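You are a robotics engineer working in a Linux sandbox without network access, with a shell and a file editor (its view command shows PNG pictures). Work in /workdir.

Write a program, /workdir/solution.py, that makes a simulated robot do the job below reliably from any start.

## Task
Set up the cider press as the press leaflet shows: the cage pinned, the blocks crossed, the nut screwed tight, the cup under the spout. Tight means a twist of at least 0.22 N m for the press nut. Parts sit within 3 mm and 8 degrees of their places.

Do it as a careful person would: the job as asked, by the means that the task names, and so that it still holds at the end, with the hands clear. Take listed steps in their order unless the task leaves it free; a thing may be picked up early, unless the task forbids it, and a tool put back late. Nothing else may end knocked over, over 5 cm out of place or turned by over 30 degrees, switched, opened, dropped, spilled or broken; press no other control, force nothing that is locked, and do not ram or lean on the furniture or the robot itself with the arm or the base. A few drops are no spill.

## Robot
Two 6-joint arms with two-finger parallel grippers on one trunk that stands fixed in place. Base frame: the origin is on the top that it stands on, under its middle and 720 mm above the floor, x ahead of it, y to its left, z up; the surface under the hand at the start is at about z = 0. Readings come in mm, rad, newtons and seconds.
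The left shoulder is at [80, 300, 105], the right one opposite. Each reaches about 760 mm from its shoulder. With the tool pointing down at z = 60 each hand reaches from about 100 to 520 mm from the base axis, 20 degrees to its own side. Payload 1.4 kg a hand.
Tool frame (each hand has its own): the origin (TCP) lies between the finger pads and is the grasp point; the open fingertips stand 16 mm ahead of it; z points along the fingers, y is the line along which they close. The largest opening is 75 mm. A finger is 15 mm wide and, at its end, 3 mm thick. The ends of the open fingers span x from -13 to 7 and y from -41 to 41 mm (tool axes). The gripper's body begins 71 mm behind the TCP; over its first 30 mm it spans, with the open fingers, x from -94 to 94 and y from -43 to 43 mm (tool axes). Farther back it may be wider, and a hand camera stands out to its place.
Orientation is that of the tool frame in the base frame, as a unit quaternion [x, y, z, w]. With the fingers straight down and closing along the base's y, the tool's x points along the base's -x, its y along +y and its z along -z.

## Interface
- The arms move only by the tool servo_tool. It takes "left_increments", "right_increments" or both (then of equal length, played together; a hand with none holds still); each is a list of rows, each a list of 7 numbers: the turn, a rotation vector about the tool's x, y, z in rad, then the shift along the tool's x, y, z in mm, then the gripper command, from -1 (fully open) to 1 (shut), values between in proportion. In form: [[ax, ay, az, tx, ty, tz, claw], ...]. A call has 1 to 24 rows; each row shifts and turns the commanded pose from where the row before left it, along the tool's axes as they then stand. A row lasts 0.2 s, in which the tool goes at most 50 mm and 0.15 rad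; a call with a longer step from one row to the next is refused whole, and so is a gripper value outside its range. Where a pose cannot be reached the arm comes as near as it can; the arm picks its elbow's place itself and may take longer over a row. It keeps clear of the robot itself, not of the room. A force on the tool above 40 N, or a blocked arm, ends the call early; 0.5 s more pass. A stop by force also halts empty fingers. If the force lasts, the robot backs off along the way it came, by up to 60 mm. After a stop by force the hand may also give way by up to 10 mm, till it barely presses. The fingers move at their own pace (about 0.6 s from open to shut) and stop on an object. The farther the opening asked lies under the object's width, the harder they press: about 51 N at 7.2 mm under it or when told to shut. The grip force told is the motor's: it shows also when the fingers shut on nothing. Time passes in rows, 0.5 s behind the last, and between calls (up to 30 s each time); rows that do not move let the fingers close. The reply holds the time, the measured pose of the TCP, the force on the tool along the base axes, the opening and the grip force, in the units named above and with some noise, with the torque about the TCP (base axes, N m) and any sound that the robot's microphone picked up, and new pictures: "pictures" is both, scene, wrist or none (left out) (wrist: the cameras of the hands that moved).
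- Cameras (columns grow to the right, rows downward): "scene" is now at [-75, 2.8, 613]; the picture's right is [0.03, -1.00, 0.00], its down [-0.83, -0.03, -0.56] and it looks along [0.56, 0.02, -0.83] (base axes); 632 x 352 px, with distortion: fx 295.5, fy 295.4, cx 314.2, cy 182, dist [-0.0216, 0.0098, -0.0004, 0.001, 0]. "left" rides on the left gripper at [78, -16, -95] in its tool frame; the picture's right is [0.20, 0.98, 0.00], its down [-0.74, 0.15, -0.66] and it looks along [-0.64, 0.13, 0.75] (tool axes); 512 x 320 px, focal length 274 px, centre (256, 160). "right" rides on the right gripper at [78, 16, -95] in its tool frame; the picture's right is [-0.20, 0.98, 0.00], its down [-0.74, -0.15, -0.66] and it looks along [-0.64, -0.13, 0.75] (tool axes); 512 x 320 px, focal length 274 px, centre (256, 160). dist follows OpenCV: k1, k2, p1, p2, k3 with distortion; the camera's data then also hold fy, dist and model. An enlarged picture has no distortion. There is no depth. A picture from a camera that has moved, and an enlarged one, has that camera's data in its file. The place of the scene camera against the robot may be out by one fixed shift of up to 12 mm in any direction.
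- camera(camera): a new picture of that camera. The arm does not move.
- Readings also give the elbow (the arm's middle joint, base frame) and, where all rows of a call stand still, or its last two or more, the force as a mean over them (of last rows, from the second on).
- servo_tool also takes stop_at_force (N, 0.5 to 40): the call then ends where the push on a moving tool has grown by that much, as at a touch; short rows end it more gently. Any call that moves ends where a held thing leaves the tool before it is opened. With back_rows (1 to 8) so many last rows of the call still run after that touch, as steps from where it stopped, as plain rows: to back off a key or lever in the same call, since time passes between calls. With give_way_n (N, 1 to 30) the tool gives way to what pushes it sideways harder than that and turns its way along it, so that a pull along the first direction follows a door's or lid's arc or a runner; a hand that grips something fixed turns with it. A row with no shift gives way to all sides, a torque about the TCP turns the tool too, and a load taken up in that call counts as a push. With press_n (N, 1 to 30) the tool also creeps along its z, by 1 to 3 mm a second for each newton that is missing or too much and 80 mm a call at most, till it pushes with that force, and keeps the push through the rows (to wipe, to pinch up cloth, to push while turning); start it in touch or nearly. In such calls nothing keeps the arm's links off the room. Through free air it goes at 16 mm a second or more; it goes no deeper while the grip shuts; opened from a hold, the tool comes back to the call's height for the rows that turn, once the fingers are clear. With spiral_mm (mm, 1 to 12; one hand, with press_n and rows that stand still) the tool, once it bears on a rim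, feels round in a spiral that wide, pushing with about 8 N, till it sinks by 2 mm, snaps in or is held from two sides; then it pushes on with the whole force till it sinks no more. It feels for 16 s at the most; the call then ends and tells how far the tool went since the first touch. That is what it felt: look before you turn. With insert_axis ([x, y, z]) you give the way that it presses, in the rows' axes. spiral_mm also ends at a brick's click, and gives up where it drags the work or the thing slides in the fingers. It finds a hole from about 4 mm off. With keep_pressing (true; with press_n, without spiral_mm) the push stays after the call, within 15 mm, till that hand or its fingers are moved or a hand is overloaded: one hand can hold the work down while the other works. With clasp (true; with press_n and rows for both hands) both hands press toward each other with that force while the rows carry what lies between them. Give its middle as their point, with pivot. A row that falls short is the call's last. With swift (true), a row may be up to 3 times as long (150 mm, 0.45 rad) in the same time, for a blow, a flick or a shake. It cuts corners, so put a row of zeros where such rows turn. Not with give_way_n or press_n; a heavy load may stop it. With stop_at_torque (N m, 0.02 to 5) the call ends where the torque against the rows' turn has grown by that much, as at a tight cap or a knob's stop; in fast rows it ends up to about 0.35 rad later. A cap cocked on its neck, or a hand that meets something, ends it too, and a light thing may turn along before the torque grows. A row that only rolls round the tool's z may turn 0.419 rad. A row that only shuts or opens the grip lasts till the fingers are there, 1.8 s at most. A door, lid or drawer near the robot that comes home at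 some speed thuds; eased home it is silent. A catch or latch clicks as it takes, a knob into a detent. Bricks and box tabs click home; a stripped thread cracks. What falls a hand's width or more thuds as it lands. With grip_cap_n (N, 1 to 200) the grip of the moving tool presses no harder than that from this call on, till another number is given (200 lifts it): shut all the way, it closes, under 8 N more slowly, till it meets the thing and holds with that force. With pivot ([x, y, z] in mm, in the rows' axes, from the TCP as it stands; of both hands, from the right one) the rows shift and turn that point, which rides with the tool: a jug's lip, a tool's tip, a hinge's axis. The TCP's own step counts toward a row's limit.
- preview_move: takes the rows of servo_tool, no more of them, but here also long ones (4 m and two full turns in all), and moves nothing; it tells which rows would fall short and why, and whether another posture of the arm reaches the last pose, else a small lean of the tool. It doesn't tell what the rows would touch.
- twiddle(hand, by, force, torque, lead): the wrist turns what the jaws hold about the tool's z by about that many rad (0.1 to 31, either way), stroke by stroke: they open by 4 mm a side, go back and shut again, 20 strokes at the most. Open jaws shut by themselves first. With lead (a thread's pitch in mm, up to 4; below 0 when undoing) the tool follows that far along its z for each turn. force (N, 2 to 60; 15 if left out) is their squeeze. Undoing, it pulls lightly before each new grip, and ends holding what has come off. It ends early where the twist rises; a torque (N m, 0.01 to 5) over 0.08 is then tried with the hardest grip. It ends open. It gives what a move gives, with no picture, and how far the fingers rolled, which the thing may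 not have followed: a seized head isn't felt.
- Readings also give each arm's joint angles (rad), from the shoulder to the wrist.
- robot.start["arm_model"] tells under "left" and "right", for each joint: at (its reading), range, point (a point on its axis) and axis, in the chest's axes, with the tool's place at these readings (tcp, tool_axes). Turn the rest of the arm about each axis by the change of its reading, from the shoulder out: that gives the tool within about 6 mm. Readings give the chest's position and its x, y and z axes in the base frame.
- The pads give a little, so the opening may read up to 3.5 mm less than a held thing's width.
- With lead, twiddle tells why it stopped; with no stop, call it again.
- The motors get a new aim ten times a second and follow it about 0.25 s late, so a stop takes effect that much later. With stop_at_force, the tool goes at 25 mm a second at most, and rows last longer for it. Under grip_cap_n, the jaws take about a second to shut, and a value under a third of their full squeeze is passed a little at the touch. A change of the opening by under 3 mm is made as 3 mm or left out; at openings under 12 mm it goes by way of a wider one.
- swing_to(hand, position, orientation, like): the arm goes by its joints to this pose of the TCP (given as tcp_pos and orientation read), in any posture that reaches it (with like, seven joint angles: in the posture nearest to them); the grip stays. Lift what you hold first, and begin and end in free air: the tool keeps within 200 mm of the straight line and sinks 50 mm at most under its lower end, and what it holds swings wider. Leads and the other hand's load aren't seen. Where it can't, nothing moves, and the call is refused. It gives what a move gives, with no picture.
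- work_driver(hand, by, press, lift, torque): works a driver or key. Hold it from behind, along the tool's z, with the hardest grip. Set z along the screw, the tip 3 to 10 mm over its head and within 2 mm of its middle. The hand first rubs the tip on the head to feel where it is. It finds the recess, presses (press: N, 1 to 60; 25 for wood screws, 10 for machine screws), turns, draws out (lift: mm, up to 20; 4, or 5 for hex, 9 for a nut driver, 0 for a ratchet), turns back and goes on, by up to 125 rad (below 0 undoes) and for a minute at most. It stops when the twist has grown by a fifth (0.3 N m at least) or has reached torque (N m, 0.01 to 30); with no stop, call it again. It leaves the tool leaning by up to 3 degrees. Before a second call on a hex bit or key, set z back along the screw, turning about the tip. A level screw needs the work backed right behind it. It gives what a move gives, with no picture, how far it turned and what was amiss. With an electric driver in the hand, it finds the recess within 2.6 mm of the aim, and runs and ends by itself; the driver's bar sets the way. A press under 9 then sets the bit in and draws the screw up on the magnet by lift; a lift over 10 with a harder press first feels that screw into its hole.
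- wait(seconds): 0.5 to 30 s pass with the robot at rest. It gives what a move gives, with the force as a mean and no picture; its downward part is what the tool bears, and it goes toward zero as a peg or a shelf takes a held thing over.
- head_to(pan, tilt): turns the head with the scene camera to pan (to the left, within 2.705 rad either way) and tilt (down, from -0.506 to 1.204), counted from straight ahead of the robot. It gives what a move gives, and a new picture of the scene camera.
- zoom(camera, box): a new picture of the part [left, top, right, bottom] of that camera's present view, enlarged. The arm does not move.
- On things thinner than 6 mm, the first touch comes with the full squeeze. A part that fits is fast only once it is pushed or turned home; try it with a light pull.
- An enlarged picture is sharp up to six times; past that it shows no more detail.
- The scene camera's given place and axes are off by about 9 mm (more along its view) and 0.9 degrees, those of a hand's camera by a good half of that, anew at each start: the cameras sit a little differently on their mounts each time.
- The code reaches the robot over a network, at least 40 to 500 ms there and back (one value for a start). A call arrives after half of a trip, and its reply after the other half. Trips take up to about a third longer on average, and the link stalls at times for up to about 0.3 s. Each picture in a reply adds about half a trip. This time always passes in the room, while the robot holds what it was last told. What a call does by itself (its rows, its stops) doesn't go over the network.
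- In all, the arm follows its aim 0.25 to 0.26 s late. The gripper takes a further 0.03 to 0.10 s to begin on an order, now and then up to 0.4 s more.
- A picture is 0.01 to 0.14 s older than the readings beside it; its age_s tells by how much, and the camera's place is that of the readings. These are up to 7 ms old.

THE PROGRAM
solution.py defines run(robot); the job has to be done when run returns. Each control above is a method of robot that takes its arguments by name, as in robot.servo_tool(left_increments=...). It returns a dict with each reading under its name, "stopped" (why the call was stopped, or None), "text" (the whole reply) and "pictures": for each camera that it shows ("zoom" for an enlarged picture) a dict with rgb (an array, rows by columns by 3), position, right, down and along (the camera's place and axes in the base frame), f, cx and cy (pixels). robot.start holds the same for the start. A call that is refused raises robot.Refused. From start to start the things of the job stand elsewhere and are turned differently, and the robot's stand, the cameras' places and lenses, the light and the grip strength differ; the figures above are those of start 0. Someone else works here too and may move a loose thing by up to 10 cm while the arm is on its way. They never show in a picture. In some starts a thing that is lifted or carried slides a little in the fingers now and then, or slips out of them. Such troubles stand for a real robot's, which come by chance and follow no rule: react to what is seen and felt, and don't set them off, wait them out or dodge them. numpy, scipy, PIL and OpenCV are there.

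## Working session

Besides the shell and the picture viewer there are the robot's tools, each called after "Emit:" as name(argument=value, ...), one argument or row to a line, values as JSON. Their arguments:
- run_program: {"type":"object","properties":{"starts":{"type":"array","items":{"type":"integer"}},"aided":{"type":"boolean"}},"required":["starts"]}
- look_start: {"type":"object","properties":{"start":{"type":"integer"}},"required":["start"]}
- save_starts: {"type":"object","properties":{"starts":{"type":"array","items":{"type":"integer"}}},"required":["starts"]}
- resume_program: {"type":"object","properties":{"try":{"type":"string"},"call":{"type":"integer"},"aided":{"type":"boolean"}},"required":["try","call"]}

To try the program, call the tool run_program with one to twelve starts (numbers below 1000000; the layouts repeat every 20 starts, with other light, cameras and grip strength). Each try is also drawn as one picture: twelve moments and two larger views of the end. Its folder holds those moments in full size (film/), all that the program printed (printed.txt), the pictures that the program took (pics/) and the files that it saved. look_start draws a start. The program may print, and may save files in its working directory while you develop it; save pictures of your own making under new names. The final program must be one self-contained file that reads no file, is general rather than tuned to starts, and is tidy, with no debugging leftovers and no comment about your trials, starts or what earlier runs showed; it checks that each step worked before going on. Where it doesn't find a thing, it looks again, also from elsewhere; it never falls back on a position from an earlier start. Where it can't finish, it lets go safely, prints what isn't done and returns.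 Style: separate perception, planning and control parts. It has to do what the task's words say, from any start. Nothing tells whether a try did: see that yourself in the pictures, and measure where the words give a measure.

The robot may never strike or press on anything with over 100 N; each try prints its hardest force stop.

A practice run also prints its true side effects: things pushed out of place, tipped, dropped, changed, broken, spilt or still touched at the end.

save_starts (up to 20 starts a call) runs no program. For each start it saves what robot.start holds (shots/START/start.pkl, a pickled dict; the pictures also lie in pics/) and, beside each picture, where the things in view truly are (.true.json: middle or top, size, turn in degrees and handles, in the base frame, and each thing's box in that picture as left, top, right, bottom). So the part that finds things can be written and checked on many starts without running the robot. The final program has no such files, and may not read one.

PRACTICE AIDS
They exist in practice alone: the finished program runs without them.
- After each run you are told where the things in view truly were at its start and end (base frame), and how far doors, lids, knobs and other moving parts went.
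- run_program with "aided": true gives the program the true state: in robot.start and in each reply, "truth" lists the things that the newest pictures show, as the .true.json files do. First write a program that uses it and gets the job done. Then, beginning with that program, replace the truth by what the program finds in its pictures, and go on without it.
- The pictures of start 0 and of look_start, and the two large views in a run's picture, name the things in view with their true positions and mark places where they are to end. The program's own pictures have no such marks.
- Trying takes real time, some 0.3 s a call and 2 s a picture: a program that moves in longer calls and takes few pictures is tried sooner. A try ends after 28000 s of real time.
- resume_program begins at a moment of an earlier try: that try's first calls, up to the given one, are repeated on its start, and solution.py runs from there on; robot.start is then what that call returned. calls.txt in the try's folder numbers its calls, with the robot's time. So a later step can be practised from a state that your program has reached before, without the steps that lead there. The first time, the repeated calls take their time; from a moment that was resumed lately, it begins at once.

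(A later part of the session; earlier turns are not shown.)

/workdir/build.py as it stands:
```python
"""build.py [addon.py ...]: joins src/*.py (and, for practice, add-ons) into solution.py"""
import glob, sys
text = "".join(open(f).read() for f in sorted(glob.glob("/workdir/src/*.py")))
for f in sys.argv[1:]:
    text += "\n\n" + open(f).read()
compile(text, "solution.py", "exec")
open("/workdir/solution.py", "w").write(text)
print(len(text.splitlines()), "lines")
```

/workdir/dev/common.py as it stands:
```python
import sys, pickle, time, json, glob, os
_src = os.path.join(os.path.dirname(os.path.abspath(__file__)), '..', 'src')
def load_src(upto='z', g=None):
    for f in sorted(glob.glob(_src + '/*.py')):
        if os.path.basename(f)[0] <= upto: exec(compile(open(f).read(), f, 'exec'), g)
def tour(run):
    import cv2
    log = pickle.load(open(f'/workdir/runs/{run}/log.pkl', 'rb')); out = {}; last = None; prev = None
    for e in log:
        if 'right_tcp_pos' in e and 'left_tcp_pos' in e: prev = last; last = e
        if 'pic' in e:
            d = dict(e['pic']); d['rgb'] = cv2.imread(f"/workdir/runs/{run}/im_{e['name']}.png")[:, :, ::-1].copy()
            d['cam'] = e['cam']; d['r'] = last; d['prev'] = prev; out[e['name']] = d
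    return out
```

```bash
cd /workdir/dev; export OMP_NUM_THREADS=1 OPENBLAS_NUM_THREADS=1; (timeout 500 python3 fake.py 0 2 > /tmp/a1 2>&1 & timeout 500 python3 fake.py 5 7 > /tmp/a2 2>&1; wait); tail -n 6 /tmp/a1 /tmp/a2 | cut -c1-250; cat rec.py | head -70
```

```text
==> /tmp/a1 <==
    self.readings = self.robot.servo_tool(**{hand + "_increments": rows}, **options)
                    ~~~~~~~~~~~~~~~~~~~~~^^^^^^^^^^^^^^^^^^^^^^^^^^^^^^^^^^^^^^^^^^^
  File "/workdir/dev/fake.py", line 18, in servo_tool
    s.T[h]=moved(s.T[h],np.array(r[3:6]+r[:3])); q=inverse(h,s.T[h]); assert joint_room(q)>-0.01,(h,q)
                                                                             ^^^^^^^^^^^^^^^^^^^
AssertionError: ('right', array([ 0.94, -0.09,  1.56,  1.55,  2.4 ,  1.41]))

==> /tmp/a2 <==
5 clock 493 calls 173 pics 189 cpu 23 vl vl vr vr low-:l2.5 via high:l2.5 via bloc:r3.5 via bloc:r3.5 via
Trouble: no block is found within reach.
Trouble: no block is found within reach.
Trouble: no block is found within reach.
Not done: the near upper block, the thrust plate, the washer, the press nut, the cup.
7 clock 466 calls 164 pics 180 cpu 22 vl vl vr vr high:l2.5 via bloc:r3.5 via bloc:r3.5 via
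# ---- practice add-on: watchdog + recorder
import signal, pickle, time, traceback
LOG = []; EVENTS = []; STATE = {'calls': 0, 'job': None, 'depth': 0}
class Recorder:
    def __init__(self, robot):
        self.robot, self.start, self.Refused = robot, robot.start, robot.Refused
        LOG.append(('start', {}, self.strip(robot.start)))
    def strip(self, r):
        e = {k: v for k, v in r.items() if k not in ('pictures', 'text')}
        e['pictures'] = {c: {k: v for k, v in p.items() if k != 'rgb'} for c, p in r.get('pictures', {}).items()}
        if r.get('stopped') or any(w in r.get('text', '') for w in ('sound', 'heard', 'microphone')): e['text'] = r.get('text')
        return e
    def __getattr__(self, name):
        def call(**kw):
            STATE['calls'] += 1
            try: r = getattr(self.robot, name)(**kw)
            except self.Refused as e:
                LOG.append((name, kw, {'refused': str(e)})); raise
            LOG.append((name, kw, self.strip(r))); return r
        return call
def snapshot():
    w = STATE['job'].world
    return [(t.kind.name, w.pose(t), t.hand, t.lost, t.fitted, t.turns, t.fallen) for t in w.things]
def note(tag, **data):
    EVENTS.append(dict(tag=tag, call=STATE['calls'], **data))
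def label_of(a):
    out = []
    for x in a:
        x = getattr(x, 'thing', x)
        out.append(x if isinstance(x, str) else str(getattr(x, 'name', None) or getattr(getattr(x, 'kind', None), 'name', '')))
    return ' '.join(filter(None, out))
def traced(cls, name):
    inner = getattr(cls, name)
    def outer(self, *a, **k):
        t = time.process_time(); label = label_of(a)
        if a and isinstance(a[0], Transfer): label += ' %s %.1f%s' % (a[0].hand, a[0].cost, ' via' * (a[0].spot is not None))
        note('>' + name, label=label)
        try: return inner(self, *a, **k)
        except Trouble as e: note('!' + name, label=str(e)); raise
        finally: note('<' + name, label=label, cpu=time.process_time() - t)
    setattr(cls, name, outer)
def pack(x):
    w = STATE['job'].world
    if isinstance(x, Thing): return {'thing': w.things.index(x) if x in w.things else None}
    if isinstance(x, Picture): return {'picture': x.camera}
    return type(x)(map(pack, x)) if isinstance(x, (list, tuple)) else x
def logged(cls, name):
    inner = getattr(cls, name)
    def outer(self, *a, **k):
        top = not STATE['depth'] and STATE['job']
        if top: e = dict(tag='op', op=name, args=pack(a), kw=k, before=snapshot(), fallen=[x.name for x in STATE['job'].watcher.fallen])
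        STATE['depth'] += 1
        try: r = inner(self, *a, **k)
        finally: STATE['depth'] -= 1
        if top:
            w = STATE['job'].world
            EVENTS.append(dict(e, call=STATE['calls'], after=snapshot(), result=pack(r), tools={h: w.tool(h) for h in SIDE}, joints={h: w.filter.value[h, 'joints'].copy() for h in SIDE}, feet={h: w.filter.value[h, 'foot'].copy() for h in SIDE},
                               eye=next((w.eye(x) for x in a if isinstance(x, Picture)), w.eye(Picture(self.scene, 'scene')) if name == 'survey' else None)))
        return r
    setattr(cls, name, outer)
def recorded(robot, main, limit=10500):
    def boom(*a): raise RuntimeError('watchdog')
    signal.signal(signal.SIGALRM, boom); signal.alarm(limit)
    for name in ('begin', 'do', 'recover', 'look_for', 'look_again', 'screw', 'adjust', 'review', 'make_room', 'leave'): traced(Job, name)
    for name in ('take', 'lower', 'land', 'let_go', 'drag', 'stir', 'stroke', 'set_down', 'withdraw'): traced(Skills, name)
    for name in ('observe', 'calibrate', 'survey', 'search', 'find_turn'): logged(Watcher, name)
    for name in ('turn_frame', 'attach', 'detach', 'jolt', 'loosen', 'seat'): logged(World, name)
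    try:
        STATE['job'] = job = Job(Recorder(robot)); main(job)
    except Exception: print(traceback.format_exc()[-700:])
```

```bash
cd /workdir/dev; export OMP_NUM_THREADS=1 OPENBLAS_NUM_THREADS=1; grep -n "File\|^[0-9]" /tmp/a1 | cut -c1-150; sed -n 1,60p fake.py | cut -c1-220
```

```text
2:0 clock 852 calls 289 pics 279 cpu 19 vl vl vr vr bloc:r2.9 stir r0.45 stir r0.45 r60 l103 r77 l103 r77 l103 r77 cup:l4.9 via cup:l3.2
4:  File "/workdir/dev/fake.py", line 59, in <module>
7:  File "/workdir/dev/../src/j_job.py", line 301, in run
10:  File "/workdir/dev/../src/j_job.py", line 278, in advance
13:  File "/workdir/dev/../src/j_job.py", line 239, in do
16:  File "/workdir/dev/../src/j_job.py", line 230, in screw
19:  File "/workdir/dev/../src/i_skills.py", line 298, in stroke
22:  File "/workdir/dev/../src/i_skills.py", line 57, in back_off
25:  File "/workdir/dev/../src/h_control.py", line 101, in glide
28:  File "/workdir/dev/../src/h_control.py", line 74, in follow
31:  File "/workdir/dev/../src/h_control.py", line 55, in play
34:  File "/workdir/dev/fake.py", line 18, in servo_tool
"""fake.py starts..: runs the job on a kinematic stand-in, where the estimate is the truth"""
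import sys; sys.path.insert(0,'/workdir/dev')
from common import *
load_src('z', globals())
np.set_printoptions(precision=2, suppress=True, linewidth=170)
BY={k.name:k for k in KINDS}
class Refused(Exception): pass
class Fake:
    Refused=Refused
    def __init__(s,sid):
        s.start=pickle.load(open(f'/workdir/shots/{sid}/start.pkl','rb')); s.T={h:read_pose(s.start,h) for h in SIDE}; s.gap={h:75. for h in SIDE}; s.clock=0; s.width=0; s.calls=0; s.pics=0; s.torque=lambda:0
    def servo_tool(s,left_increments=None,right_increments=None,**kw):
        for h,rows in (('left',left_increments),('right',right_increments)):
            if not rows: continue
            assert 1<=len(rows)<=24,len(rows)
            for r in rows:
                assert norm(r[:3])<=0.15 and norm(r[3:6])<=50,r
                s.T[h]=moved(s.T[h],np.array(r[3:6]+r[:3])); q=inverse(h,s.T[h]); assert joint_room(q)>-0.01,(h,q)
                s.gap[h]=max(37.5*(1-r[6]),s.width if r[6]==1 else 0)
            s.clock+=0.2*len(rows)
        s.clock+=0.65; s.calls+=1; out={'stopped':'the torque grew' if 'stop_at_torque' in kw and s.torque() else None,'clock':s.clock,'text':''}
        for h in SIDE:
            T=s.T[h]
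            for _ in range(4): T=T@inv(braced(h,T,*s.J.arms.borne[h]))@s.T[h]
            out.update({h+'_tcp_pos':T[:3,3],h+'_orientation':Rotation.from_matrix(T[:3,:3]).as_quat(),h+'_finger_gap':s.gap[h],h+'_joint angles':np.insert(inverse(h,T),2,0),h+'_wrist_torque':[0,0,s.torque()],h+'_ft_forc
        return out
def seat(W,t):
    pts=apply(W.pose(t),t.shape.skin); W.filter.value[t]=shifted(W.pose(t),-UP*(pts[:,2]-W.ground(pts).clip(max=17 if t.kind is PLATE else 10)).min())
def setup(sid,log=None):
    R=Fake(sid); J=R.J=Job(R); W=J.world; V=J.watcher; log=[] if log is None else log
    for n,T in pickle.load(open(f'/workdir/tmp/L{sid}.pkl','rb')): W.add(BY[n],T)
    for t in W.things:
        if t.kind in PARTS: seat(W,t)
    V.unseen=V.unseen[:0]
    def pic(*a): R.pics+=1; R.clock+=0.5; return True
    def observe(p,focus=(),most=0): W.filter.cov*=0.3; return list(focus)
    V.survey=V.search_fall=V.aim_head=V.hand_picture=V.scene_picture=V.table_picture=V.find_turn=pic; V.calibrate=lambda p:0; V.observe=observe
    g=J.arms.shut
    def shut(hand,grip,sq): R.width=grip.width; return g(hand,grip,sq)
    J.arms.shut=shut; u=J.arms.set_gap
    def set_gap(hand,gap):
        if gap: R.width=0
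        u(hand,gap)
    J.arms.set_gap=set_gap; tk=J.skills.take
    def take(p):
        if p.spot is not None or p.cost>2.5: log.append('%s:%s%.1f%s'%(p.thing.kind.name[:4],p.hand[0],p.cost,'' if p.spot is None else ' via'))
        tk(p)
    J.skills.take=take; st=J.planner.stroke; si=J.planner.stir
    def stroke(n): r=st(n); log.append('%s%.0f'%(r[0][0],np.degrees(r[3]))); return r
    def stir(n): r=si(n); log.append('stir %s%.2f'%(r[0][0],math.acos(-r[1][2,2]))); return r
    J.planner.stroke,J.planner.stir=stroke,stir; vw=J.planner.view
    def view(h,p,d=330.): q=vw(h,p,d); log.append('v'+h[0]+'-'*(q is None)); return q
    J.planner.view=view
    R.torque=lambda: 0.8*any(t.turns and W.pose(t)[2,3]<W.pose(J.press())[2,3]+NUT_SEAT for t in W.things)
    return R,J
if __name__=='__main__':
    MOST_TROUBLES=3
    for sid in map(int,sys.argv[1:]):
        log=[]; R,J=setup(sid,log); t=time.process_time(); J.run(); print(sid,'clock %.0f calls %d pics %d cpu %.0f'%(R.clock,R.calls,R.pics,time.process_time()-t),' '.join(log),flush=True)
```

```bash
cd /workdir; rm -rf tmp/src_021; cp -r src tmp/src_021; python3 build.py dev/rec.py
```

```text
3081 lines
```

Emit:
run_program(
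  starts=[85,92,99,83,87,88,90,91,93,95,96,78],
  aided=true,
)

```text
start 85: the program ran to its end; ended at 1296 s after 843 calls; force stops 0; side effects: none; picture: runs/021_start85/film.png
truly, at the start (base frame, mm): low-eyed cage half middle [327.0, 444.0, 50.0], turned 124.0 degrees; high-eyed cage half middle [372.0, 255.0, 53.0], turned -92.0 degrees; locking pin middle [254.0, 162.0, 45.0], turned -92.0 degrees; half-moon lid middle [208.0, -451.0, 24.0], turned 178.0 degrees; locking pin middle [309.0, 160.0, 45.0], turned -92.0 degrees; half-moon lid middle [392.0, -462.0, 26.0], turned -90.0 degrees; pressing block middle [405.0, -582.0, 11.0], turned -173.0 degrees; pressing block middle [237.0, -302.0, 21.0], turned 173.0 degrees; pressing block middle [345.0, -321.0, 21.0], turned -90.0 degrees; pressing block middle [397.0, -321.0, 21.0], turned -90.0 degrees; thrust plate middle [466.0, -321.0, 23.0], turned 0.0 degrees; thrust washer middle [179.0, 271.0, 5.0], turned 107.0 degrees; tasting cup middle [554.0, 108.0, 19.0], turned 111.0 degrees; press nut middle [491.0, -164.0, 13.0], turned -74.0 degrees; cage board middle [352.0, 269.0, 22.0], turned -92.0 degrees; block board middle [356.0, -406.0, 9.0], turned -90.0 degrees
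truly, at the end (base frame, mm): low-eyed cage half middle [292.0, -122.0, 93.0], turned -90.0 degrees; high-eyed cage half middle [293.0, -189.0, 93.0], turned -90.0 degrees; locking pin middle [378.0, -155.0, 120.0], turned -138.0 degrees; half-moon lid middle [324.0, -155.0, 124.0], turned -90.0 degrees; locking pin middle [206.0, -155.0, 120.0], turned -121.0 degrees; half-moon lid middle [260.0, -156.0, 124.0], turned 90.0 degrees; pressing block middle [362.0, -602.0, 11.0], turned -166.0 degrees; pressing block middle [291.0, -123.0, 131.0], turned 178.0 degrees; pressing block middle [324.0, -155.0, 153.0], turned -90.0 degrees; pressing block middle [292.0, -187.0, 131.0], turned 0.0 degrees; thrust plate middle [466.0, -321.0, 23.0], turned 0.0 degrees; thrust washer middle [179.0, 271.0, 5.0], turned 107.0 degrees; tasting cup middle [554.0, 108.0, 19.0], turned 111.0 degrees; press nut middle [491.0, -164.0, 13.0], turned -74.0 degrees; cider press middle [280.0, -155.0, 104.0], turned -90.0 degrees; cage board middle [352.0, 269.0, 22.0], turned -92.0 degrees
Trouble: the high-eyed half is not where it was.
Trouble: no block is found within reach.
Trouble: there is no room for the fingers at the block.
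Trouble: the block is not where it was.
Trouble: no block is found within reach.
Trouble: no block is found within reach.
Trouble: the block did not follow the finger.
Trouble: the block is not where it was.
Not done: the near upper block, the thrust plate, the washer, the press nut, the cup.

start 92: the program ran to its end; ended at 994 s after 726 calls; force stops 0; side effects: none; picture: runs/021_start92/film.png
truly, at the start (base frame, mm): low-eyed cage half middle [471.0, 433.0, 49.0], turned 5.0 degrees; high-eyed cage half middle [365.0, 257.0, 53.0], turned -90.0 degrees; locking pin middle [250.0, 160.0, 45.0], turned -90.0 degrees; half-moon lid middle [213.0, -477.0, 26.0], turned 76.0 degrees; locking pin middle [305.0, 160.0, 45.0], turned -90.0 degrees; half-moon lid middle [389.0, -465.0, 26.0], turned -91.0 degrees; pressing block middle [209.0, -330.0, 20.0], turned 20.0 degrees; pressing block middle [291.0, -323.0, 21.0], turned -91.0 degrees; pressing block middle [343.0, -324.0, 21.0], turned -91.0 degrees; pressing block middle [395.0, -324.0, 21.0], turned -91.0 degrees; thrust plate middle [506.0, -151.0, 6.0], turned -118.0 degrees; thrust washer middle [229.0, 313.0, 15.0], turned 87.0 degrees; tasting cup middle [181.0, 159.0, 19.0], turned 125.0 degrees; press nut middle [451.0, -485.0, 23.0], turned -91.0 degrees; cage board middle [345.0, 270.0, 22.0], turned -90.0 degrees; block board middle [353.0, -409.0, 9.0], turned -91.0 degrees
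truly, at the end (base frame, mm): low-eyed cage half middle [292.0, -122.0, 93.0], turned -91.0 degrees; high-eyed cage half middle [292.0, -189.0, 93.0], turned -90.0 degrees; locking pin middle [378.0, -156.0, 120.0], turned -150.0 degrees; half-moon lid middle [325.0, -156.0, 124.0], turned -90.0 degrees; locking pin middle [206.0, -155.0, 120.0], turned -135.0 degrees; half-moon lid middle [260.0, -155.0, 123.0], turned 90.0 degrees; pressing block middle [260.0, -155.0, 153.0], turned 91.0 degrees; pressing block middle [323.0, -155.0, 153.0], turned -90.0 degrees; pressing block middle [290.0, -188.0, 131.0], turned 179.0 degrees; pressing block middle [291.0, -124.0, 131.0], turned 179.0 degrees; thrust plate middle [292.0, -155.0, 170.0], turned -90.0 degrees; thrust washer middle [291.0, -154.0, 181.0], turned 105.0 degrees; tasting cup middle [152.0, -155.0, 19.0], turned 65.0 degrees; press nut middle [292.0, -155.0, 199.0], turned -17.0 degrees; cider press middle [280.0, -155.0, 104.0], turned -90.0 degrees; cage board middle [345.0, 270.0, 22.0], turned -90.0 degrees
The press is set up.

start 99: the program ran to its end; ended at 1222 s after 779 calls; force stops 0; side effects: none; picture: runs/021_start99/film.png
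truly, at the start (base frame, mm): low-eyed cage half middle [441.0, 432.0, 49.0], turned -5.0 degrees; high-eyed cage half middle [336.0, 256.0, 53.0], turned -92.0 degrees; locking pin middle [217.0, 163.0, 45.0], turned -92.0 degrees; half-moon lid middle [262.0, -489.0, 26.0], turned -99.0 degrees; locking pin middle [272.0, 161.0, 45.0], turned -92.0 degrees; half-moon lid middle [356.0, -504.0, 26.0], turned -99.0 degrees; pressing block middle [168.0, -435.0, 17.0], turned 102.0 degrees; pressing block middle [220.0, -335.0, 21.0], turned -165.0 degrees; pressing block middle [332.0, -357.0, 21.0], turned -99.0 degrees; pressing block middle [383.0, -365.0, 21.0], turned -99.0 degrees; thrust plate middle [538.0, -144.0, 6.0], turned -73.0 degrees; thrust washer middle [287.0, 393.0, 15.0], turned 79.0 degrees; tasting cup middle [512.0, 199.0, 19.0], turned -163.0 degrees; press nut middle [434.0, -511.0, 23.0], turned -99.0 degrees; cage board middle [317.0, 270.0, 22.0], turned -92.0 degrees; cider press middle [280.0, -155.0, 104.0], turned -90.0 degrees
truly, at the end (base frame, mm): low-eyed cage half middle [292.0, -122.0, 93.0], turned -90.0 degrees; high-eyed cage half middle [291.0, -189.0, 93.0], turned -90.0 degrees; locking pin middle [378.0, -156.0, 120.0], turned -152.0 degrees; half-moon lid middle [259.0, -155.0, 123.0], turned 90.0 degrees; locking pin middle [205.0, -155.0, 120.0], turned -123.0 degrees; half-moon lid middle [323.0, -155.0, 123.0], turned -90.0 degrees; pressing block middle [259.0, -156.0, 153.0], turned 91.0 degrees; pressing block middle [324.0, -154.0, 153.0], turned 90.0 degrees; pressing block middle [291.0, -188.0, 131.0], turned -1.0 degrees; pressing block middle [292.0, -123.0, 131.0], turned 0.0 degrees; thrust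 plate middle [293.0, -155.0, 170.0], turned -89.0 degrees; thrust washer middle [292.0, -155.0, 181.0], turned -15.0 degrees; tasting cup middle [151.0, -155.0, 19.0], turned -169.0 degrees; press nut middle [292.0, -155.0, 199.0], turned -8.0 degrees; cider press middle [280.0, -155.0, 104.0], turned -90.0 degrees; cage board middle [317.0, 270.0, 22.0], turned -92.0 degrees
Trouble: the lid slipped out of the fingers.
Trouble: the plate is not where it was.
The press is set up.

start 83: the program ran to its end; ended at 1314 s after 894 calls; force stops 0; side effects: none; picture: runs/021_start83/film.png
truly, at the start (base frame, mm): low-eyed cage half middle [275.0, 393.0, 53.0], turned -69.0 degrees; high-eyed cage half middle [365.0, 257.0, 53.0], turned -90.0 degrees; locking pin middle [250.0, 160.0, 45.0], turned -90.0 degrees; locking pin middle [305.0, 160.0, 45.0], turned -90.0 degrees; half-moon lid middle [378.0, -476.0, 26.0], turned -90.0 degrees; pressing block middle [227.0, -334.0, 21.0], turned -90.0 degrees; pressing block middle [441.0, -415.0, 21.0], turned -83.0 degrees; pressing block middle [331.0, -335.0, 21.0], turned -90.0 degrees; pressing block middle [383.0, -335.0, 21.0], turned -90.0 degrees; thrust plate middle [462.0, -167.0, 6.0], turned -90.0 degrees; thrust washer middle [259.0, -6.0, 5.0], turned -48.0 degrees; tasting cup middle [513.0, 109.0, 19.0], turned 5.0 degrees; press nut middle [170.0, -445.0, 13.0], turned -126.0 degrees; cage board middle [345.0, 270.0, 22.0], turned -90.0 degrees; block board middle [342.0, -420.0, 9.0], turned -90.0 degrees; cider press middle [280.0, -155.0, 104.0], turned -90.0 degrees
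truly, at the end (base frame, mm): low-eyed cage half middle [292.0, -122.0, 93.0], turned -90.0 degrees; high-eyed cage half middle [292.0, -189.0, 93.0], turned -90.0 degrees; locking pin middle [379.0, -155.0, 120.0], turned -121.0 degrees; half-moon lid middle [260.0, -155.0, 123.0], turned 90.0 degrees; locking pin middle [206.0, -155.0, 120.0], turned -134.0 degrees; half-moon lid middle [325.0, -155.0, 123.0], turned -90.0 degrees; pressing block middle [260.0, -154.0, 153.0], turned 91.0 degrees; pressing block middle [291.0, -123.0, 131.0], turned -1.0 degrees; pressing block middle [325.0, -155.0, 153.0], turned -90.0 degrees; pressing block middle [292.0, -188.0, 131.0], turned 0.0 degrees; thrust plate middle [292.0, -155.0, 170.0], turned -89.0 degrees; thrust washer middle [293.0, -155.0, 181.0], turned -16.0 degrees; tasting cup middle [154.0, -156.0, 19.0], turned 19.0 degrees; press nut middle [292.0, -155.0, 199.0], turned -3.0 degrees; cider press middle [280.0, -155.0, 104.0], turned -90.0 degrees; cage board middle [345.0, 270.0, 22.0], turned -90.0 degrees
Trouble: the high-eyed half does not show before the fingers.
Trouble: the cup is not where it was.
The press is set up.

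start 87: the program ran to its end; ended at 1419 s after 786 calls; force stops 0; side effects: none; picture: runs/021_start87/film.png
truly, at the start (base frame, mm): low-eyed cage half middle [310.0, 436.0, 49.0], turned -50.0 degrees; high-eyed cage half middle [364.0, 254.0, 53.0], turned -85.0 degrees; locking pin middle [257.0, 149.0, 45.0], turned -85.0 degrees; half-moon lid middle [297.0, -462.0, 26.0], turned -90.0 degrees; locking pin middle [312.0, 153.0, 45.0], turned -85.0 degrees; half-moon lid middle [392.0, -462.0, 26.0], turned -90.0 degrees; pressing block middle [127.0, -427.0, 11.0], turned -134.0 degrees; pressing block middle [209.0, -304.0, 20.0], turned -28.0 degrees; pressing block middle [345.0, -321.0, 21.0], turned -90.0 degrees; pressing block middle [397.0, -321.0, 21.0], turned -90.0 degrees; thrust plate middle [543.0, -104.0, 6.0], turned -79.0 degrees; thrust washer middle [270.0, -10.0, 5.0], turned 45.0 degrees; tasting cup middle [451.0, 7.0, 19.0], turned -98.0 degrees; press nut middle [471.0, -456.0, 23.0], turned -90.0 degrees; cage board middle [343.0, 266.0, 22.0], turned -85.0 degrees; block board middle [356.0, -406.0, 9.0], turned -90.0 degrees
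truly, at the end (base frame, mm): low-eyed cage half middle [293.0, -122.0, 93.0], turned -90.0 degrees; high-eyed cage half middle [293.0, -188.0, 93.0], turned -90.0 degrees; locking pin middle [379.0, -155.0, 120.0], turned -142.0 degrees; half-moon lid middle [259.0, -155.0, 124.0], turned 90.0 degrees; locking pin middle [206.0, -155.0, 120.0], turned -132.0 degrees; half-moon lid middle [325.0, -156.0, 123.0], turned -90.0 degrees; pressing block middle [293.0, -187.0, 131.0], turned 1.0 degrees; pressing block middle [325.0, -155.0, 153.0], turned -90.0 degrees; pressing block middle [260.0, -155.0, 153.0], turned -90.0 degrees; pressing block middle [292.0, -123.0, 131.0], turned -2.0 degrees; thrust plate middle [292.0, -156.0, 170.0], turned -90.0 degrees; thrust washer middle [292.0, -156.0, 181.0], turned 146.0 degrees; tasting cup middle [152.0, -155.0, 19.0], turned -116.0 degrees; press nut middle [292.0, -155.0, 199.0], turned -9.0 degrees; cider press middle [280.0, -155.0, 104.0], turned -90.0 degrees; cage board middle [343.0, 266.0, 22.0], turned -85.0 degrees
Trouble: the block is not where it was.
Trouble: the cup slipped out of the fingers.
The press is set up.

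start 88: the program ran to its end; ended at 865 s after 701 calls; force stops 0; side effects: none; picture: runs/021_start88/film.png
truly, at the start (base frame, mm): low-eyed cage half middle [589.0, 38.0, 43.0], turned 130.0 degrees; high-eyed cage half middle [329.0, 260.0, 53.0], turned -89.0 degrees; locking pin middle [215.0, 162.0, 45.0], turned -89.0 degrees; half-moon lid middle [222.0, -512.0, 26.0], turned 85.0 degrees; locking pin middle [270.0, 163.0, 45.0], turned -89.0 degrees; half-moon lid middle [371.0, -487.0, 26.0], turned -90.0 degrees; pressing block middle [271.0, -346.0, 21.0], turned -90.0 degrees; pressing block middle [323.0, -346.0, 21.0], turned -90.0 degrees; pressing block middle [375.0, -346.0, 21.0], turned -90.0 degrees; thrust plate middle [444.0, -346.0, 23.0], turned 0.0 degrees; thrust washer middle [180.0, 272.0, 14.0], turned -155.0 degrees; tasting cup middle [154.0, 112.0, 19.0], turned 125.0 degrees; press nut middle [449.0, -480.0, 23.0], turned -90.0 degrees; cage board middle [308.0, 273.0, 22.0], turned -89.0 degrees; cider press middle [280.0, -155.0, 104.0], turned -90.0 degrees; block board middle [334.0, -431.0, 9.0], turned -90.0 degrees
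truly, at the end (base frame, mm): low-eyed cage half middle [294.0, -123.0, 93.0], turned -90.0 degrees; high-eyed cage half middle [294.0, -189.0, 93.0], turned -90.0 degrees; locking pin middle [380.0, -156.0, 120.0], turned -147.0 degrees; half-moon lid middle [262.0, -156.0, 124.0], turned 90.0 degrees; locking pin middle [207.0, -155.0, 120.0], turned -105.0 degrees; half-moon lid middle [325.0, -156.0, 124.0], turned -90.0 degrees; pressing block middle [168.0, -397.0, 11.0], turned -93.0 degrees; pressing block middle [324.0, -155.0, 153.0], turned -90.0 degrees; pressing block middle [292.0, -187.0, 131.0], turned 0.0 degrees; pressing block middle [292.0, -123.0, 131.0], turned 1.0 degrees; thrust plate middle [444.0, -346.0, 23.0], turned 0.0 degrees; thrust washer middle [180.0, 272.0, 14.0], turned -156.0 degrees; tasting cup middle [154.0, 112.0, 19.0], turned 125.0 degrees; press nut middle [449.0, -480.0, 23.0], turned -90.0 degrees; cider press middle [280.0, -155.0, 104.0], turned -90.0 degrees; cage board middle [308.0, 273.0, 22.0], turned -89.0 degrees
Trouble: the block did not follow the finger.
Trouble: there is no room for the fingers at the block.
Trouble: no block is found within reach.
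Trouble: no block is found within reach.
Trouble: no block is found within reach.
Trouble: no block is found within reach.
Trouble: the block is not where it was.
Not done: the near upper block, the thrust plate, the washer, the press nut, the cup.

start 90: the program ran to its end; ended at 1001 s after 756 calls; force stops 0; side effects: none; picture: runs/021_start90/film.png
truly, at the start (base frame, mm): low-eyed cage half middle [329.0, 424.0, 50.0], turned 9.0 degrees; high-eyed cage half middle [365.0, 257.0, 53.0], turned -90.0 degrees; locking pin middle [250.0, 160.0, 45.0], turned -90.0 degrees; half-moon lid middle [189.0, -451.0, 21.0], turned 49.0 degrees; locking pin middle [305.0, 160.0, 45.0], turned -90.0 degrees; half-moon lid middle [392.0, -462.0, 26.0], turned -90.0 degrees; pressing block middle [241.0, -321.0, 21.0], turned -90.0 degrees; pressing block middle [288.0, -332.0, 21.0], turned 86.0 degrees; pressing block middle [345.0, -321.0, 21.0], turned -90.0 degrees; pressing block middle [397.0, -321.0, 21.0], turned -90.0 degrees; thrust plate middle [547.0, -133.0, 6.0], turned -150.0 degrees; thrust washer middle [546.0, 29.0, 5.0], turned -62.0 degrees; tasting cup middle [430.0, 397.0, 29.0], turned 29.0 degrees; press nut middle [471.0, -456.0, 23.0], turned -90.0 degrees; cage board middle [345.0, 270.0, 22.0], turned -90.0 degrees; block board middle [356.0, -406.0, 9.0], turned -90.0 degrees
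truly, at the end (base frame, mm): low-eyed cage half middle [292.0, -120.0, 93.0], turned -91.0 degrees; high-eyed cage half middle [292.0, -187.0, 93.0], turned -90.0 degrees; locking pin middle [378.0, -154.0, 120.0], turned -132.0 degrees; half-moon lid middle [324.0, -155.0, 124.0], turned -90.0 degrees; locking pin middle [206.0, -154.0, 120.0], turned -136.0 degrees; half-moon lid middle [260.0, -154.0, 123.0], turned 90.0 degrees; pressing block middle [260.0, -155.0, 153.0], turned -90.0 degrees; pressing block middle [324.0, -156.0, 153.0], turned 89.0 degrees; pressing block middle [291.0, -186.0, 131.0], turned 0.0 degrees; pressing block middle [292.0, -123.0, 131.0], turned 178.0 degrees; thrust plate middle [293.0, -156.0, 170.0], turned -90.0 degrees; thrust washer middle [293.0, -155.0, 181.0], turned -97.0 degrees; tasting cup middle [151.0, -155.0, 19.0], turned 0.0 degrees; press nut middle [292.0, -155.0, 199.0], turned -16.0 degrees; cider press middle [280.0, -155.0, 104.0], turned -90.0 degrees; cage board middle [345.0, 270.0, 22.0], turned -90.0 degrees
The press is set up.

start 91: the program ran to its end; ended at 1174 s after 679 calls; force stops 0; side effects: none; picture: runs/021_start91/film.png
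truly, at the start (base frame, mm): low-eyed cage half middle [310.0, 478.0, 49.0], turned -23.0 degrees; high-eyed cage half middle [365.0, 307.0, 53.0], turned -90.0 degrees; locking pin middle [250.0, 210.0, 45.0], turned -90.0 degrees; half-moon lid middle [185.0, -443.0, 21.0], turned 100.0 degrees; locking pin middle [305.0, 210.0, 45.0], turned -90.0 degrees; half-moon lid middle [346.0, -414.0, 26.0], turned 30.0 degrees; pressing block middle [191.0, -282.0, 11.0], turned 91.0 degrees; pressing block middle [293.0, -271.0, 21.0], turned -90.0 degrees; pressing block middle [345.0, -271.0, 21.0], turned -90.0 degrees; pressing block middle [397.0, -271.0, 21.0], turned -90.0 degrees; thrust plate middle [526.0, -91.0, 6.0], turned -48.0 degrees; thrust washer middle [176.0, 125.0, 5.0], turned 83.0 degrees; tasting cup middle [467.0, 66.0, 19.0], turned 41.0 degrees; press nut middle [471.0, -406.0, 23.0], turned -90.0 degrees; cage board middle [345.0, 320.0, 22.0], turned -90.0 degrees; block board middle [356.0, -356.0, 9.0], turned -90.0 degrees
truly, at the end (base frame, mm): low-eyed cage half middle [292.0, -72.0, 93.0], turned -90.0 degrees; high-eyed cage half middle [292.0, -139.0, 93.0], turned -90.0 degrees; locking pin middle [379.0, -105.0, 120.0], turned -149.0 degrees; half-moon lid middle [260.0, -106.0, 123.0], turned 91.0 degrees; locking pin middle [206.0, -105.0, 120.0], turned -152.0 degrees; half-moon lid middle [324.0, -105.0, 123.0], turned -90.0 degrees; pressing block middle [259.0, -104.0, 153.0], turned 90.0 degrees; pressing block middle [323.0, -104.0, 153.0], turned -90.0 degrees; pressing block middle [291.0, -138.0, 131.0], turned 179.0 degrees; pressing block middle [291.0, -73.0, 131.0], turned -180.0 degrees; thrust plate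 middle [293.0, -105.0, 170.0], turned -90.0 degrees; thrust washer middle [292.0, -104.0, 181.0], turned 21.0 degrees; tasting cup middle [153.0, -105.0, 19.0], turned 38.0 degrees; press nut middle [292.0, -105.0, 199.0], turned 7.0 degrees; cider press middle [280.0, -105.0, 104.0], turned -90.0 degrees; cage board middle [345.0, 320.0, 22.0], turned -90.0 degrees
The press is set up.

start 93: the program ran to its end; ended at 1167 s after 864 calls; force stops 0; side effects: none; picture: runs/021_start93/film.png
truly, at the start (base frame, mm): low-eyed cage half middle [371.0, 456.0, 48.0], turned -60.0 degrees; high-eyed cage half middle [340.0, 253.0, 53.0], turned -94.0 degrees; locking pin middle [219.0, 164.0, 45.0], turned -94.0 degrees; half-moon lid middle [220.0, -453.0, 26.0], turned -143.0 degrees; locking pin middle [274.0, 160.0, 45.0], turned -94.0 degrees; half-moon lid middle [373.0, -471.0, 26.0], turned -90.0 degrees; pressing block middle [222.0, -330.0, 21.0], turned -90.0 degrees; pressing block middle [274.0, -330.0, 21.0], turned -90.0 degrees; pressing block middle [326.0, -330.0, 21.0], turned -90.0 degrees; pressing block middle [378.0, -330.0, 21.0], turned -90.0 degrees; thrust plate middle [527.0, -152.0, 6.0], turned 48.0 degrees; thrust washer middle [443.0, 126.0, 13.0], turned -167.0 degrees; tasting cup middle [521.0, 212.0, 19.0], turned -151.0 degrees; press nut middle [451.0, -466.0, 23.0], turned -90.0 degrees; cage board middle [321.0, 268.0, 22.0], turned -94.0 degrees; block board middle [336.0, -415.0, 9.0], turned -90.0 degrees
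truly, at the end (base frame, mm): low-eyed cage half middle [293.0, -122.0, 93.0], turned -90.0 degrees; high-eyed cage half middle [293.0, -189.0, 93.0], turned -90.0 degrees; locking pin middle [379.0, -156.0, 120.0], turned -138.0 degrees; half-moon lid middle [324.0, -156.0, 123.0], turned -92.0 degrees; locking pin middle [207.0, -156.0, 120.0], turned -109.0 degrees; half-moon lid middle [262.0, -155.0, 123.0], turned 87.0 degrees; pressing block middle [292.0, -123.0, 131.0], turned 179.0 degrees; pressing block middle [325.0, -156.0, 153.0], turned -90.0 degrees; pressing block middle [261.0, -155.0, 153.0], turned -89.0 degrees; pressing block middle [292.0, -188.0, 131.0], turned -1.0 degrees; thrust plate middle [293.0, -156.0, 170.0], turned 90.0 degrees; thrust washer middle [292.0, -155.0, 181.0], turned 118.0 degrees; tasting cup middle [151.0, -154.0, 19.0], turned -156.0 degrees; press nut middle [292.0, -155.0, 199.0], turned -5.0 degrees; cider press middle [280.0, -155.0, 104.0], turned -90.0 degrees; cage board middle [321.0, 268.0, 22.0], turned -94.0 degrees
Trouble: the block is not where it was.
The press is set up.

start 95: the program ran to its end; ended at 1692 s after 916 calls; force stops 0; side effects: none; picture: runs/021_start95/film.png
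truly, at the start (base frame, mm): low-eyed cage half middle [410.0, 426.0, 48.0], turned -90.0 degrees; high-eyed cage half middle [335.0, 262.0, 53.0], turned -97.0 degrees; locking pin middle [209.0, 181.0, 45.0], turned -97.0 degrees; locking pin middle [264.0, 174.0, 45.0], turned -97.0 degrees; half-moon lid middle [384.0, -480.0, 26.0], turned -88.0 degrees; pressing block middle [451.0, -172.0, 11.0], turned -3.0 degrees; pressing block middle [170.0, -455.0, 16.0], turned 28.0 degrees; pressing block middle [333.0, -340.0, 21.0], turned -88.0 degrees; pressing block middle [385.0, -338.0, 21.0], turned -88.0 degrees; thrust plate middle [543.0, -165.0, 6.0], turned -167.0 degrees; thrust washer middle [203.0, 332.0, 15.0], turned 59.0 degrees; tasting cup middle [458.0, 116.0, 19.0], turned -126.0 degrees; press nut middle [462.0, -471.0, 23.0], turned -88.0 degrees; cage board middle [317.0, 278.0, 22.0], turned -97.0 degrees; block board middle [346.0, -425.0, 9.0], turned -88.0 degrees; cider press middle [280.0, -155.0, 104.0], turned -90.0 degrees
truly, at the end (base frame, mm): low-eyed cage half middle [292.0, -122.0, 93.0], turned -90.0 degrees; high-eyed cage half middle [292.0, -189.0, 93.0], turned -90.0 degrees; locking pin middle [379.0, -155.0, 120.0], turned -156.0 degrees; half-moon lid middle [324.0, -155.0, 123.0], turned -90.0 degrees; locking pin middle [206.0, -155.0, 120.0], turned -142.0 degrees; half-moon lid middle [260.0, -155.0, 123.0], turned 90.0 degrees; pressing block middle [291.0, -122.0, 131.0], turned -1.0 degrees; pressing block middle [324.0, -156.0, 153.0], turned -90.0 degrees; pressing block middle [260.0, -155.0, 153.0], turned 90.0 degrees; pressing block middle [291.0, -187.0, 131.0], turned 0.0 degrees; thrust plate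 middle [293.0, -155.0, 170.0], turned -90.0 degrees; thrust washer middle [292.0, -156.0, 181.0], turned 39.0 degrees; tasting cup middle [153.0, -155.0, 19.0], turned -171.0 degrees; press nut middle [292.0, -155.0, 199.0], turned -4.0 degrees; cider press middle [280.0, -155.0, 104.0], turned -90.0 degrees; cage board middle [317.0, 278.0, 22.0], turned -97.0 degrees
Trouble: the block is not where it was.
Trouble: there is no room for the fingers at the block.
Trouble: the plate slipped out of the fingers.
Trouble: the washer slipped out of the fingers.
Trouble: the washer does not show before the fingers.
The press is set up.

start 96: the program ran to its end; ended at 888 s after 713 calls; force stops 0; side effects: none; picture: runs/021_start96/film.png
truly, at the start (base frame, mm): low-eyed cage half middle [290.0, 464.0, 53.0], turned 85.0 degrees; high-eyed cage half middle [346.0, 319.0, 53.0], turned -89.0 degrees; locking pin middle [233.0, 221.0, 45.0], turned -89.0 degrees; half-moon lid middle [274.0, -428.0, 26.0], turned -97.0 degrees; locking pin middle [287.0, 222.0, 45.0], turned -89.0 degrees; half-moon lid middle [368.0, -440.0, 26.0], turned -97.0 degrees; pressing block middle [257.0, -259.0, 21.0], turned -139.0 degrees; pressing block middle [170.0, -382.0, 11.0], turned 86.0 degrees; pressing block middle [338.0, -294.0, 21.0], turned -97.0 degrees; pressing block middle [390.0, -300.0, 21.0], turned -97.0 degrees; thrust plate middle [456.0, -242.0, 16.0], turned -12.0 degrees; thrust washer middle [137.0, 121.0, 5.0], turned -97.0 degrees; tasting cup middle [530.0, 232.0, 19.0], turned 64.0 degrees; press nut middle [447.0, -443.0, 23.0], turned -97.0 degrees; cage board middle [325.0, 332.0, 22.0], turned -89.0 degrees; block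 board middle [339.0, -380.0, 9.0], turned -97.0 degrees
truly, at the end (base frame, mm): low-eyed cage half middle [293.0, -71.0, 93.0], turned -90.0 degrees; high-eyed cage half middle [292.0, -138.0, 93.0], turned -90.0 degrees; locking pin middle [379.0, -105.0, 120.0], turned -146.0 degrees; half-moon lid middle [324.0, -106.0, 124.0], turned -90.0 degrees; locking pin middle [206.0, -105.0, 120.0], turned -150.0 degrees; half-moon lid middle [260.0, -106.0, 123.0], turned 90.0 degrees; pressing block middle [260.0, -105.0, 153.0], turned -90.0 degrees; pressing block middle [324.0, -105.0, 153.0], turned 90.0 degrees; pressing block middle [291.0, -138.0, 131.0], turned 178.0 degrees; pressing block middle [292.0, -72.0, 131.0], turned -179.0 degrees; thrust plate middle [293.0, -105.0, 170.0], turned -90.0 degrees; thrust washer middle [292.0, -105.0, 181.0], turned -159.0 degrees; tasting cup middle [152.0, -104.0, 19.0], turned 80.0 degrees; press nut middle [292.0, -105.0, 199.0], turned -3.0 degrees; cider press middle [280.0, -105.0, 104.0], turned -90.0 degrees; cage board middle [325.0, 332.0, 22.0], turned -89.0 degrees
The press is set up.

start 78: the program ran to its end; ended at 1218 s after 737 calls; force stops 0; side effects: none; picture: runs/021_start78/film.png
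truly, at the start (base frame, mm): low-eyed cage half middle [414.0, 409.0, 49.0], turned -47.0 degrees; high-eyed cage half middle [369.0, 254.0, 53.0], turned -94.0 degrees; locking pin middle [247.0, 166.0, 45.0], turned -94.0 degrees; half-moon lid middle [240.0, -506.0, 26.0], turned -13.0 degrees; locking pin middle [302.0, 162.0, 45.0], turned -94.0 degrees; half-moon lid middle [392.0, -462.0, 26.0], turned -90.0 degrees; pressing block middle [187.0, -388.0, 11.0], turned 83.0 degrees; pressing block middle [293.0, -321.0, 21.0], turned -90.0 degrees; pressing block middle [345.0, -321.0, 21.0], turned -90.0 degrees; pressing block middle [397.0, -321.0, 21.0], turned -90.0 degrees; thrust plate middle [466.0, -321.0, 23.0], turned 0.0 degrees; thrust washer middle [586.0, 23.0, 5.0], turned -12.0 degrees; tasting cup middle [465.0, -96.0, 19.0], turned 158.0 degrees; press nut middle [471.0, -456.0, 23.0], turned -90.0 degrees; cage board middle [350.0, 269.0, 22.0], turned -94.0 degrees; block board middle [356.0, -406.0, 9.0], turned -90.0 degrees
truly, at the end (base frame, mm): low-eyed cage half middle [293.0, -123.0, 93.0], turned -90.0 degrees; high-eyed cage half middle [293.0, -189.0, 93.0], turned -90.0 degrees; locking pin middle [379.0, -156.0, 120.0], turned -140.0 degrees; half-moon lid middle [260.0, -156.0, 124.0], turned 91.0 degrees; locking pin middle [207.0, -156.0, 120.0], turned -139.0 degrees; half-moon lid middle [324.0, -156.0, 123.0], turned -90.0 degrees; pressing block middle [293.0, -123.0, 131.0], turned -180.0 degrees; pressing block middle [324.0, -156.0, 153.0], turned -91.0 degrees; pressing block middle [259.0, -155.0, 153.0], turned -91.0 degrees; pressing block middle [291.0, -186.0, 131.0], turned 1.0 degrees; thrust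 plate middle [293.0, -154.0, 170.0], turned -90.0 degrees; thrust washer middle [293.0, -155.0, 181.0], turned 35.0 degrees; tasting cup middle [151.0, -154.0, 19.0], turned 157.0 degrees; press nut middle [292.0, -155.0, 199.0], turned -18.0 degrees; cider press middle [280.0, -155.0, 104.0], turned -90.0 degrees; cage board middle [350.0, 269.0, 22.0], turned -94.0 degrees
Trouble: the high-eyed half is not where it was.
The press is set up.
```

```bash
cd /workdir/dev; export OMP_NUM_THREADS=1 OPENBLAS_NUM_THREADS=1; cat show.py | cut -c1-200 | head -60; python3 show.py 021_start88 | tail -45 | cut -c1-200
```

```text
"""show.py RUN [from to]: lists the calls and events of a recorded try"""
import sys; sys.path.insert(0,'/workdir/dev')
from common import *
load_src('z', globals())
from dims import KINDS as TK
np.set_printoptions(precision=1, suppress=True, linewidth=170)
TRUE={'low-eyed cage half':LOW_HALF,'high-eyed cage half':HIGH_HALF,'locking pin':PIN,'half-moon lid':LID,'pressing block':BLOCK,'thrust plate':PLATE,'thrust washer':WASHER,'tasting cup':CUP,'press nu
CENTRE={k.name:np.array(TK[n][1],float) for n,k in TRUE.items() if n in TK}
CENTRE.update({'press':np.array([-12.0,0,104.5]),'nut':np.array([0,0,13.]),'cup':np.array([0,0,19.]),'pin':np.array([0,0,35.]),'washer':np.array([0,0,5.]),'plate':np.array([0,0,6.]),'block':np.array([
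BY={k.name:k for k in KINDS}; NAME={k.name:n for n,k in TRUE.items()}
def true_of(truth,kind,c):
    ts=[t for t in truth if t['name']==NAME.get(kind)]
    return min(ts,key=lambda t:norm(np.array(t['centre'])-c),default=None)
def load(run): return pickle.load(open(f'/workdir/runs/{run}/log.pkl','rb'))
def v(x,d=0): return '('+' '.join('%.*f'%(d,a) for a in x)+')'
def line(i,c):
    name,kw,r=c; s='%3d'%i+(' '+name[:6] if name!='servo_tool' else '')
    for h in SIDE:
        if h+'_increments' in kw and 'refused' not in r:
            R=np.array(kw[h+'_increments']); s+=' t%.0f %s n%d d%.1f %s F%s g%.1f'%(r['clock'],h[0],len(R),norm(R[:,3:6].sum(0)),v(r[h+'_tcp_pos'],1),v(r[h+'_ft_force']),r[h+'_finger_gap'])
            if os.environ.get('TQ'): s+=' M%s a%.3f'%(v(r[h+'_wrist_torque'],2),heading(read_pose(r,h)))
    s+=''.join(' %s=%s'%(k[:9],x) for k,x in kw.items() if 'incr' not in k and k not in('box','camera'))
    if r.get('stopped'): s+=' STOP '+r['stopped'][:90]
    if 'refused' in r: s+=' REFUSED '+r['refused']
    if r.get('text'): s+=' '.join(l for l in r['text'].split('\n') if 'sound' in l or 'heard' in l)[:100]
    return s
def seen(e,r):
    out=[]
    if e['op']=='observe' and len(e['args'])>1 and len(e['args'][1])<8:
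        for f in e['args'][1]:
            if f['thing'] is None: continue
            n,T,h,lost=e['after'][f['thing']][:4]; c=apply(T,CENTRE[n]); tr=true_of(r.get('truth',[]),n,c)
            out.append('%s%s%s%s %s'%(n[:4],'*'*bool(h),'' if f in e['result'] else '?','L'*bool(lost),v(c-tr['centre'],1)+(' t%.0f/%d'%(np.degrees(tilt(T)),tr['tilt']) if tr['tilt'] or tilt(T)>0.03 e
    return ' '.join(out)
if __name__=='__main__':
    LOG,EV=load(sys.argv[1]); a,b=(int(x) for x in sys.argv[2:4]) if len(sys.argv)>3 else (0,-1)
    for i,c in enumerate(LOG):
        es=[e for e in EV if e['call']==i]
        if a<=i<=b: print(line(i,c),' '.join(seen(e,c[2]) for e in es if e['tag']=='op'))
        for e in es:
            if (e['tag'][0]=='!' and not any(o['tag'][0]=='!' for o in es[:es.index(e)]) or e['tag'][0]=='>' and (b>0 or e['tag'] not in('>let_go','>withdraw','>land','>review'))) and (b<0 or a<=i<=b)
                print(('\n' if e['tag']=='>do' and b<0 else ' ')+'%d%s'%(i,e['tag']),e.get('label','').replace('the ','') if e['tag']!='>lower' else '',end='' if b<0 else '\n')
    print()
 0>begin  25>make_room 
25>do low-eyed cage half 25>take low-eyed half left 4.5 via 36>lower  47>take low-eyed half right 0.8 58>lower  102>make_room 
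102>do low-eyed cage half 102>adjust low-eyed cage half low-eyed half 102>take low-eyed half right 0.3 110>lower 
137>do high-eyed cage half 137>take high-eyed half left 2.5 via 146>lower  160>take high-eyed half right 0.6 171>lower 
201>do far locking pin 201>take pin right 0.2 209>lower 
236>do locking pin by spout 236>take pin right 0.3 244>lower 
275>do far lid 275>take lid right 1.5 284>lower 
313>do near lid 313>take lid right 0.6 323>lower 
348>do left lower block 348>take block right 3.5 via 359>lower  375>take block right 1.4 384>lower 
413>do right lower block 413>take block right 3.5 via 423>lower  436>take block right 1.4 446>lower 
468>do far upper block 468>take block right 1.3 479>lower 
504>do near upper block 504>look_again block 504>look_for block 531>drag block left 545!drag block did not follow finger 545>recover 
555>do near upper block 555>look_again block 555>look_for block 568>take block right 3.5 573!take there is no room for fingers at block 573>recover  583>look_again block 583>look_for block
592>do near upper block 592>look_again block 592>look_for block 602!do no block is found within reach 602>recover 
612>do near upper block 612>look_again block 612>look_for block 621!do no block is found within reach 621>recover  631>look_again block 631>look_for block
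640>do near upper block 640>look_again block 640>look_for block 650!do no block is found within reach 650>recover 
660>do near upper block 660>look_again block 660>look_for block 669!do no block is found within reach 669>recover 
679>do near upper block 679>look_again block 679>look_for block 688>drag block right 691!drag block is not where it was 691>recover  701>leave 
```

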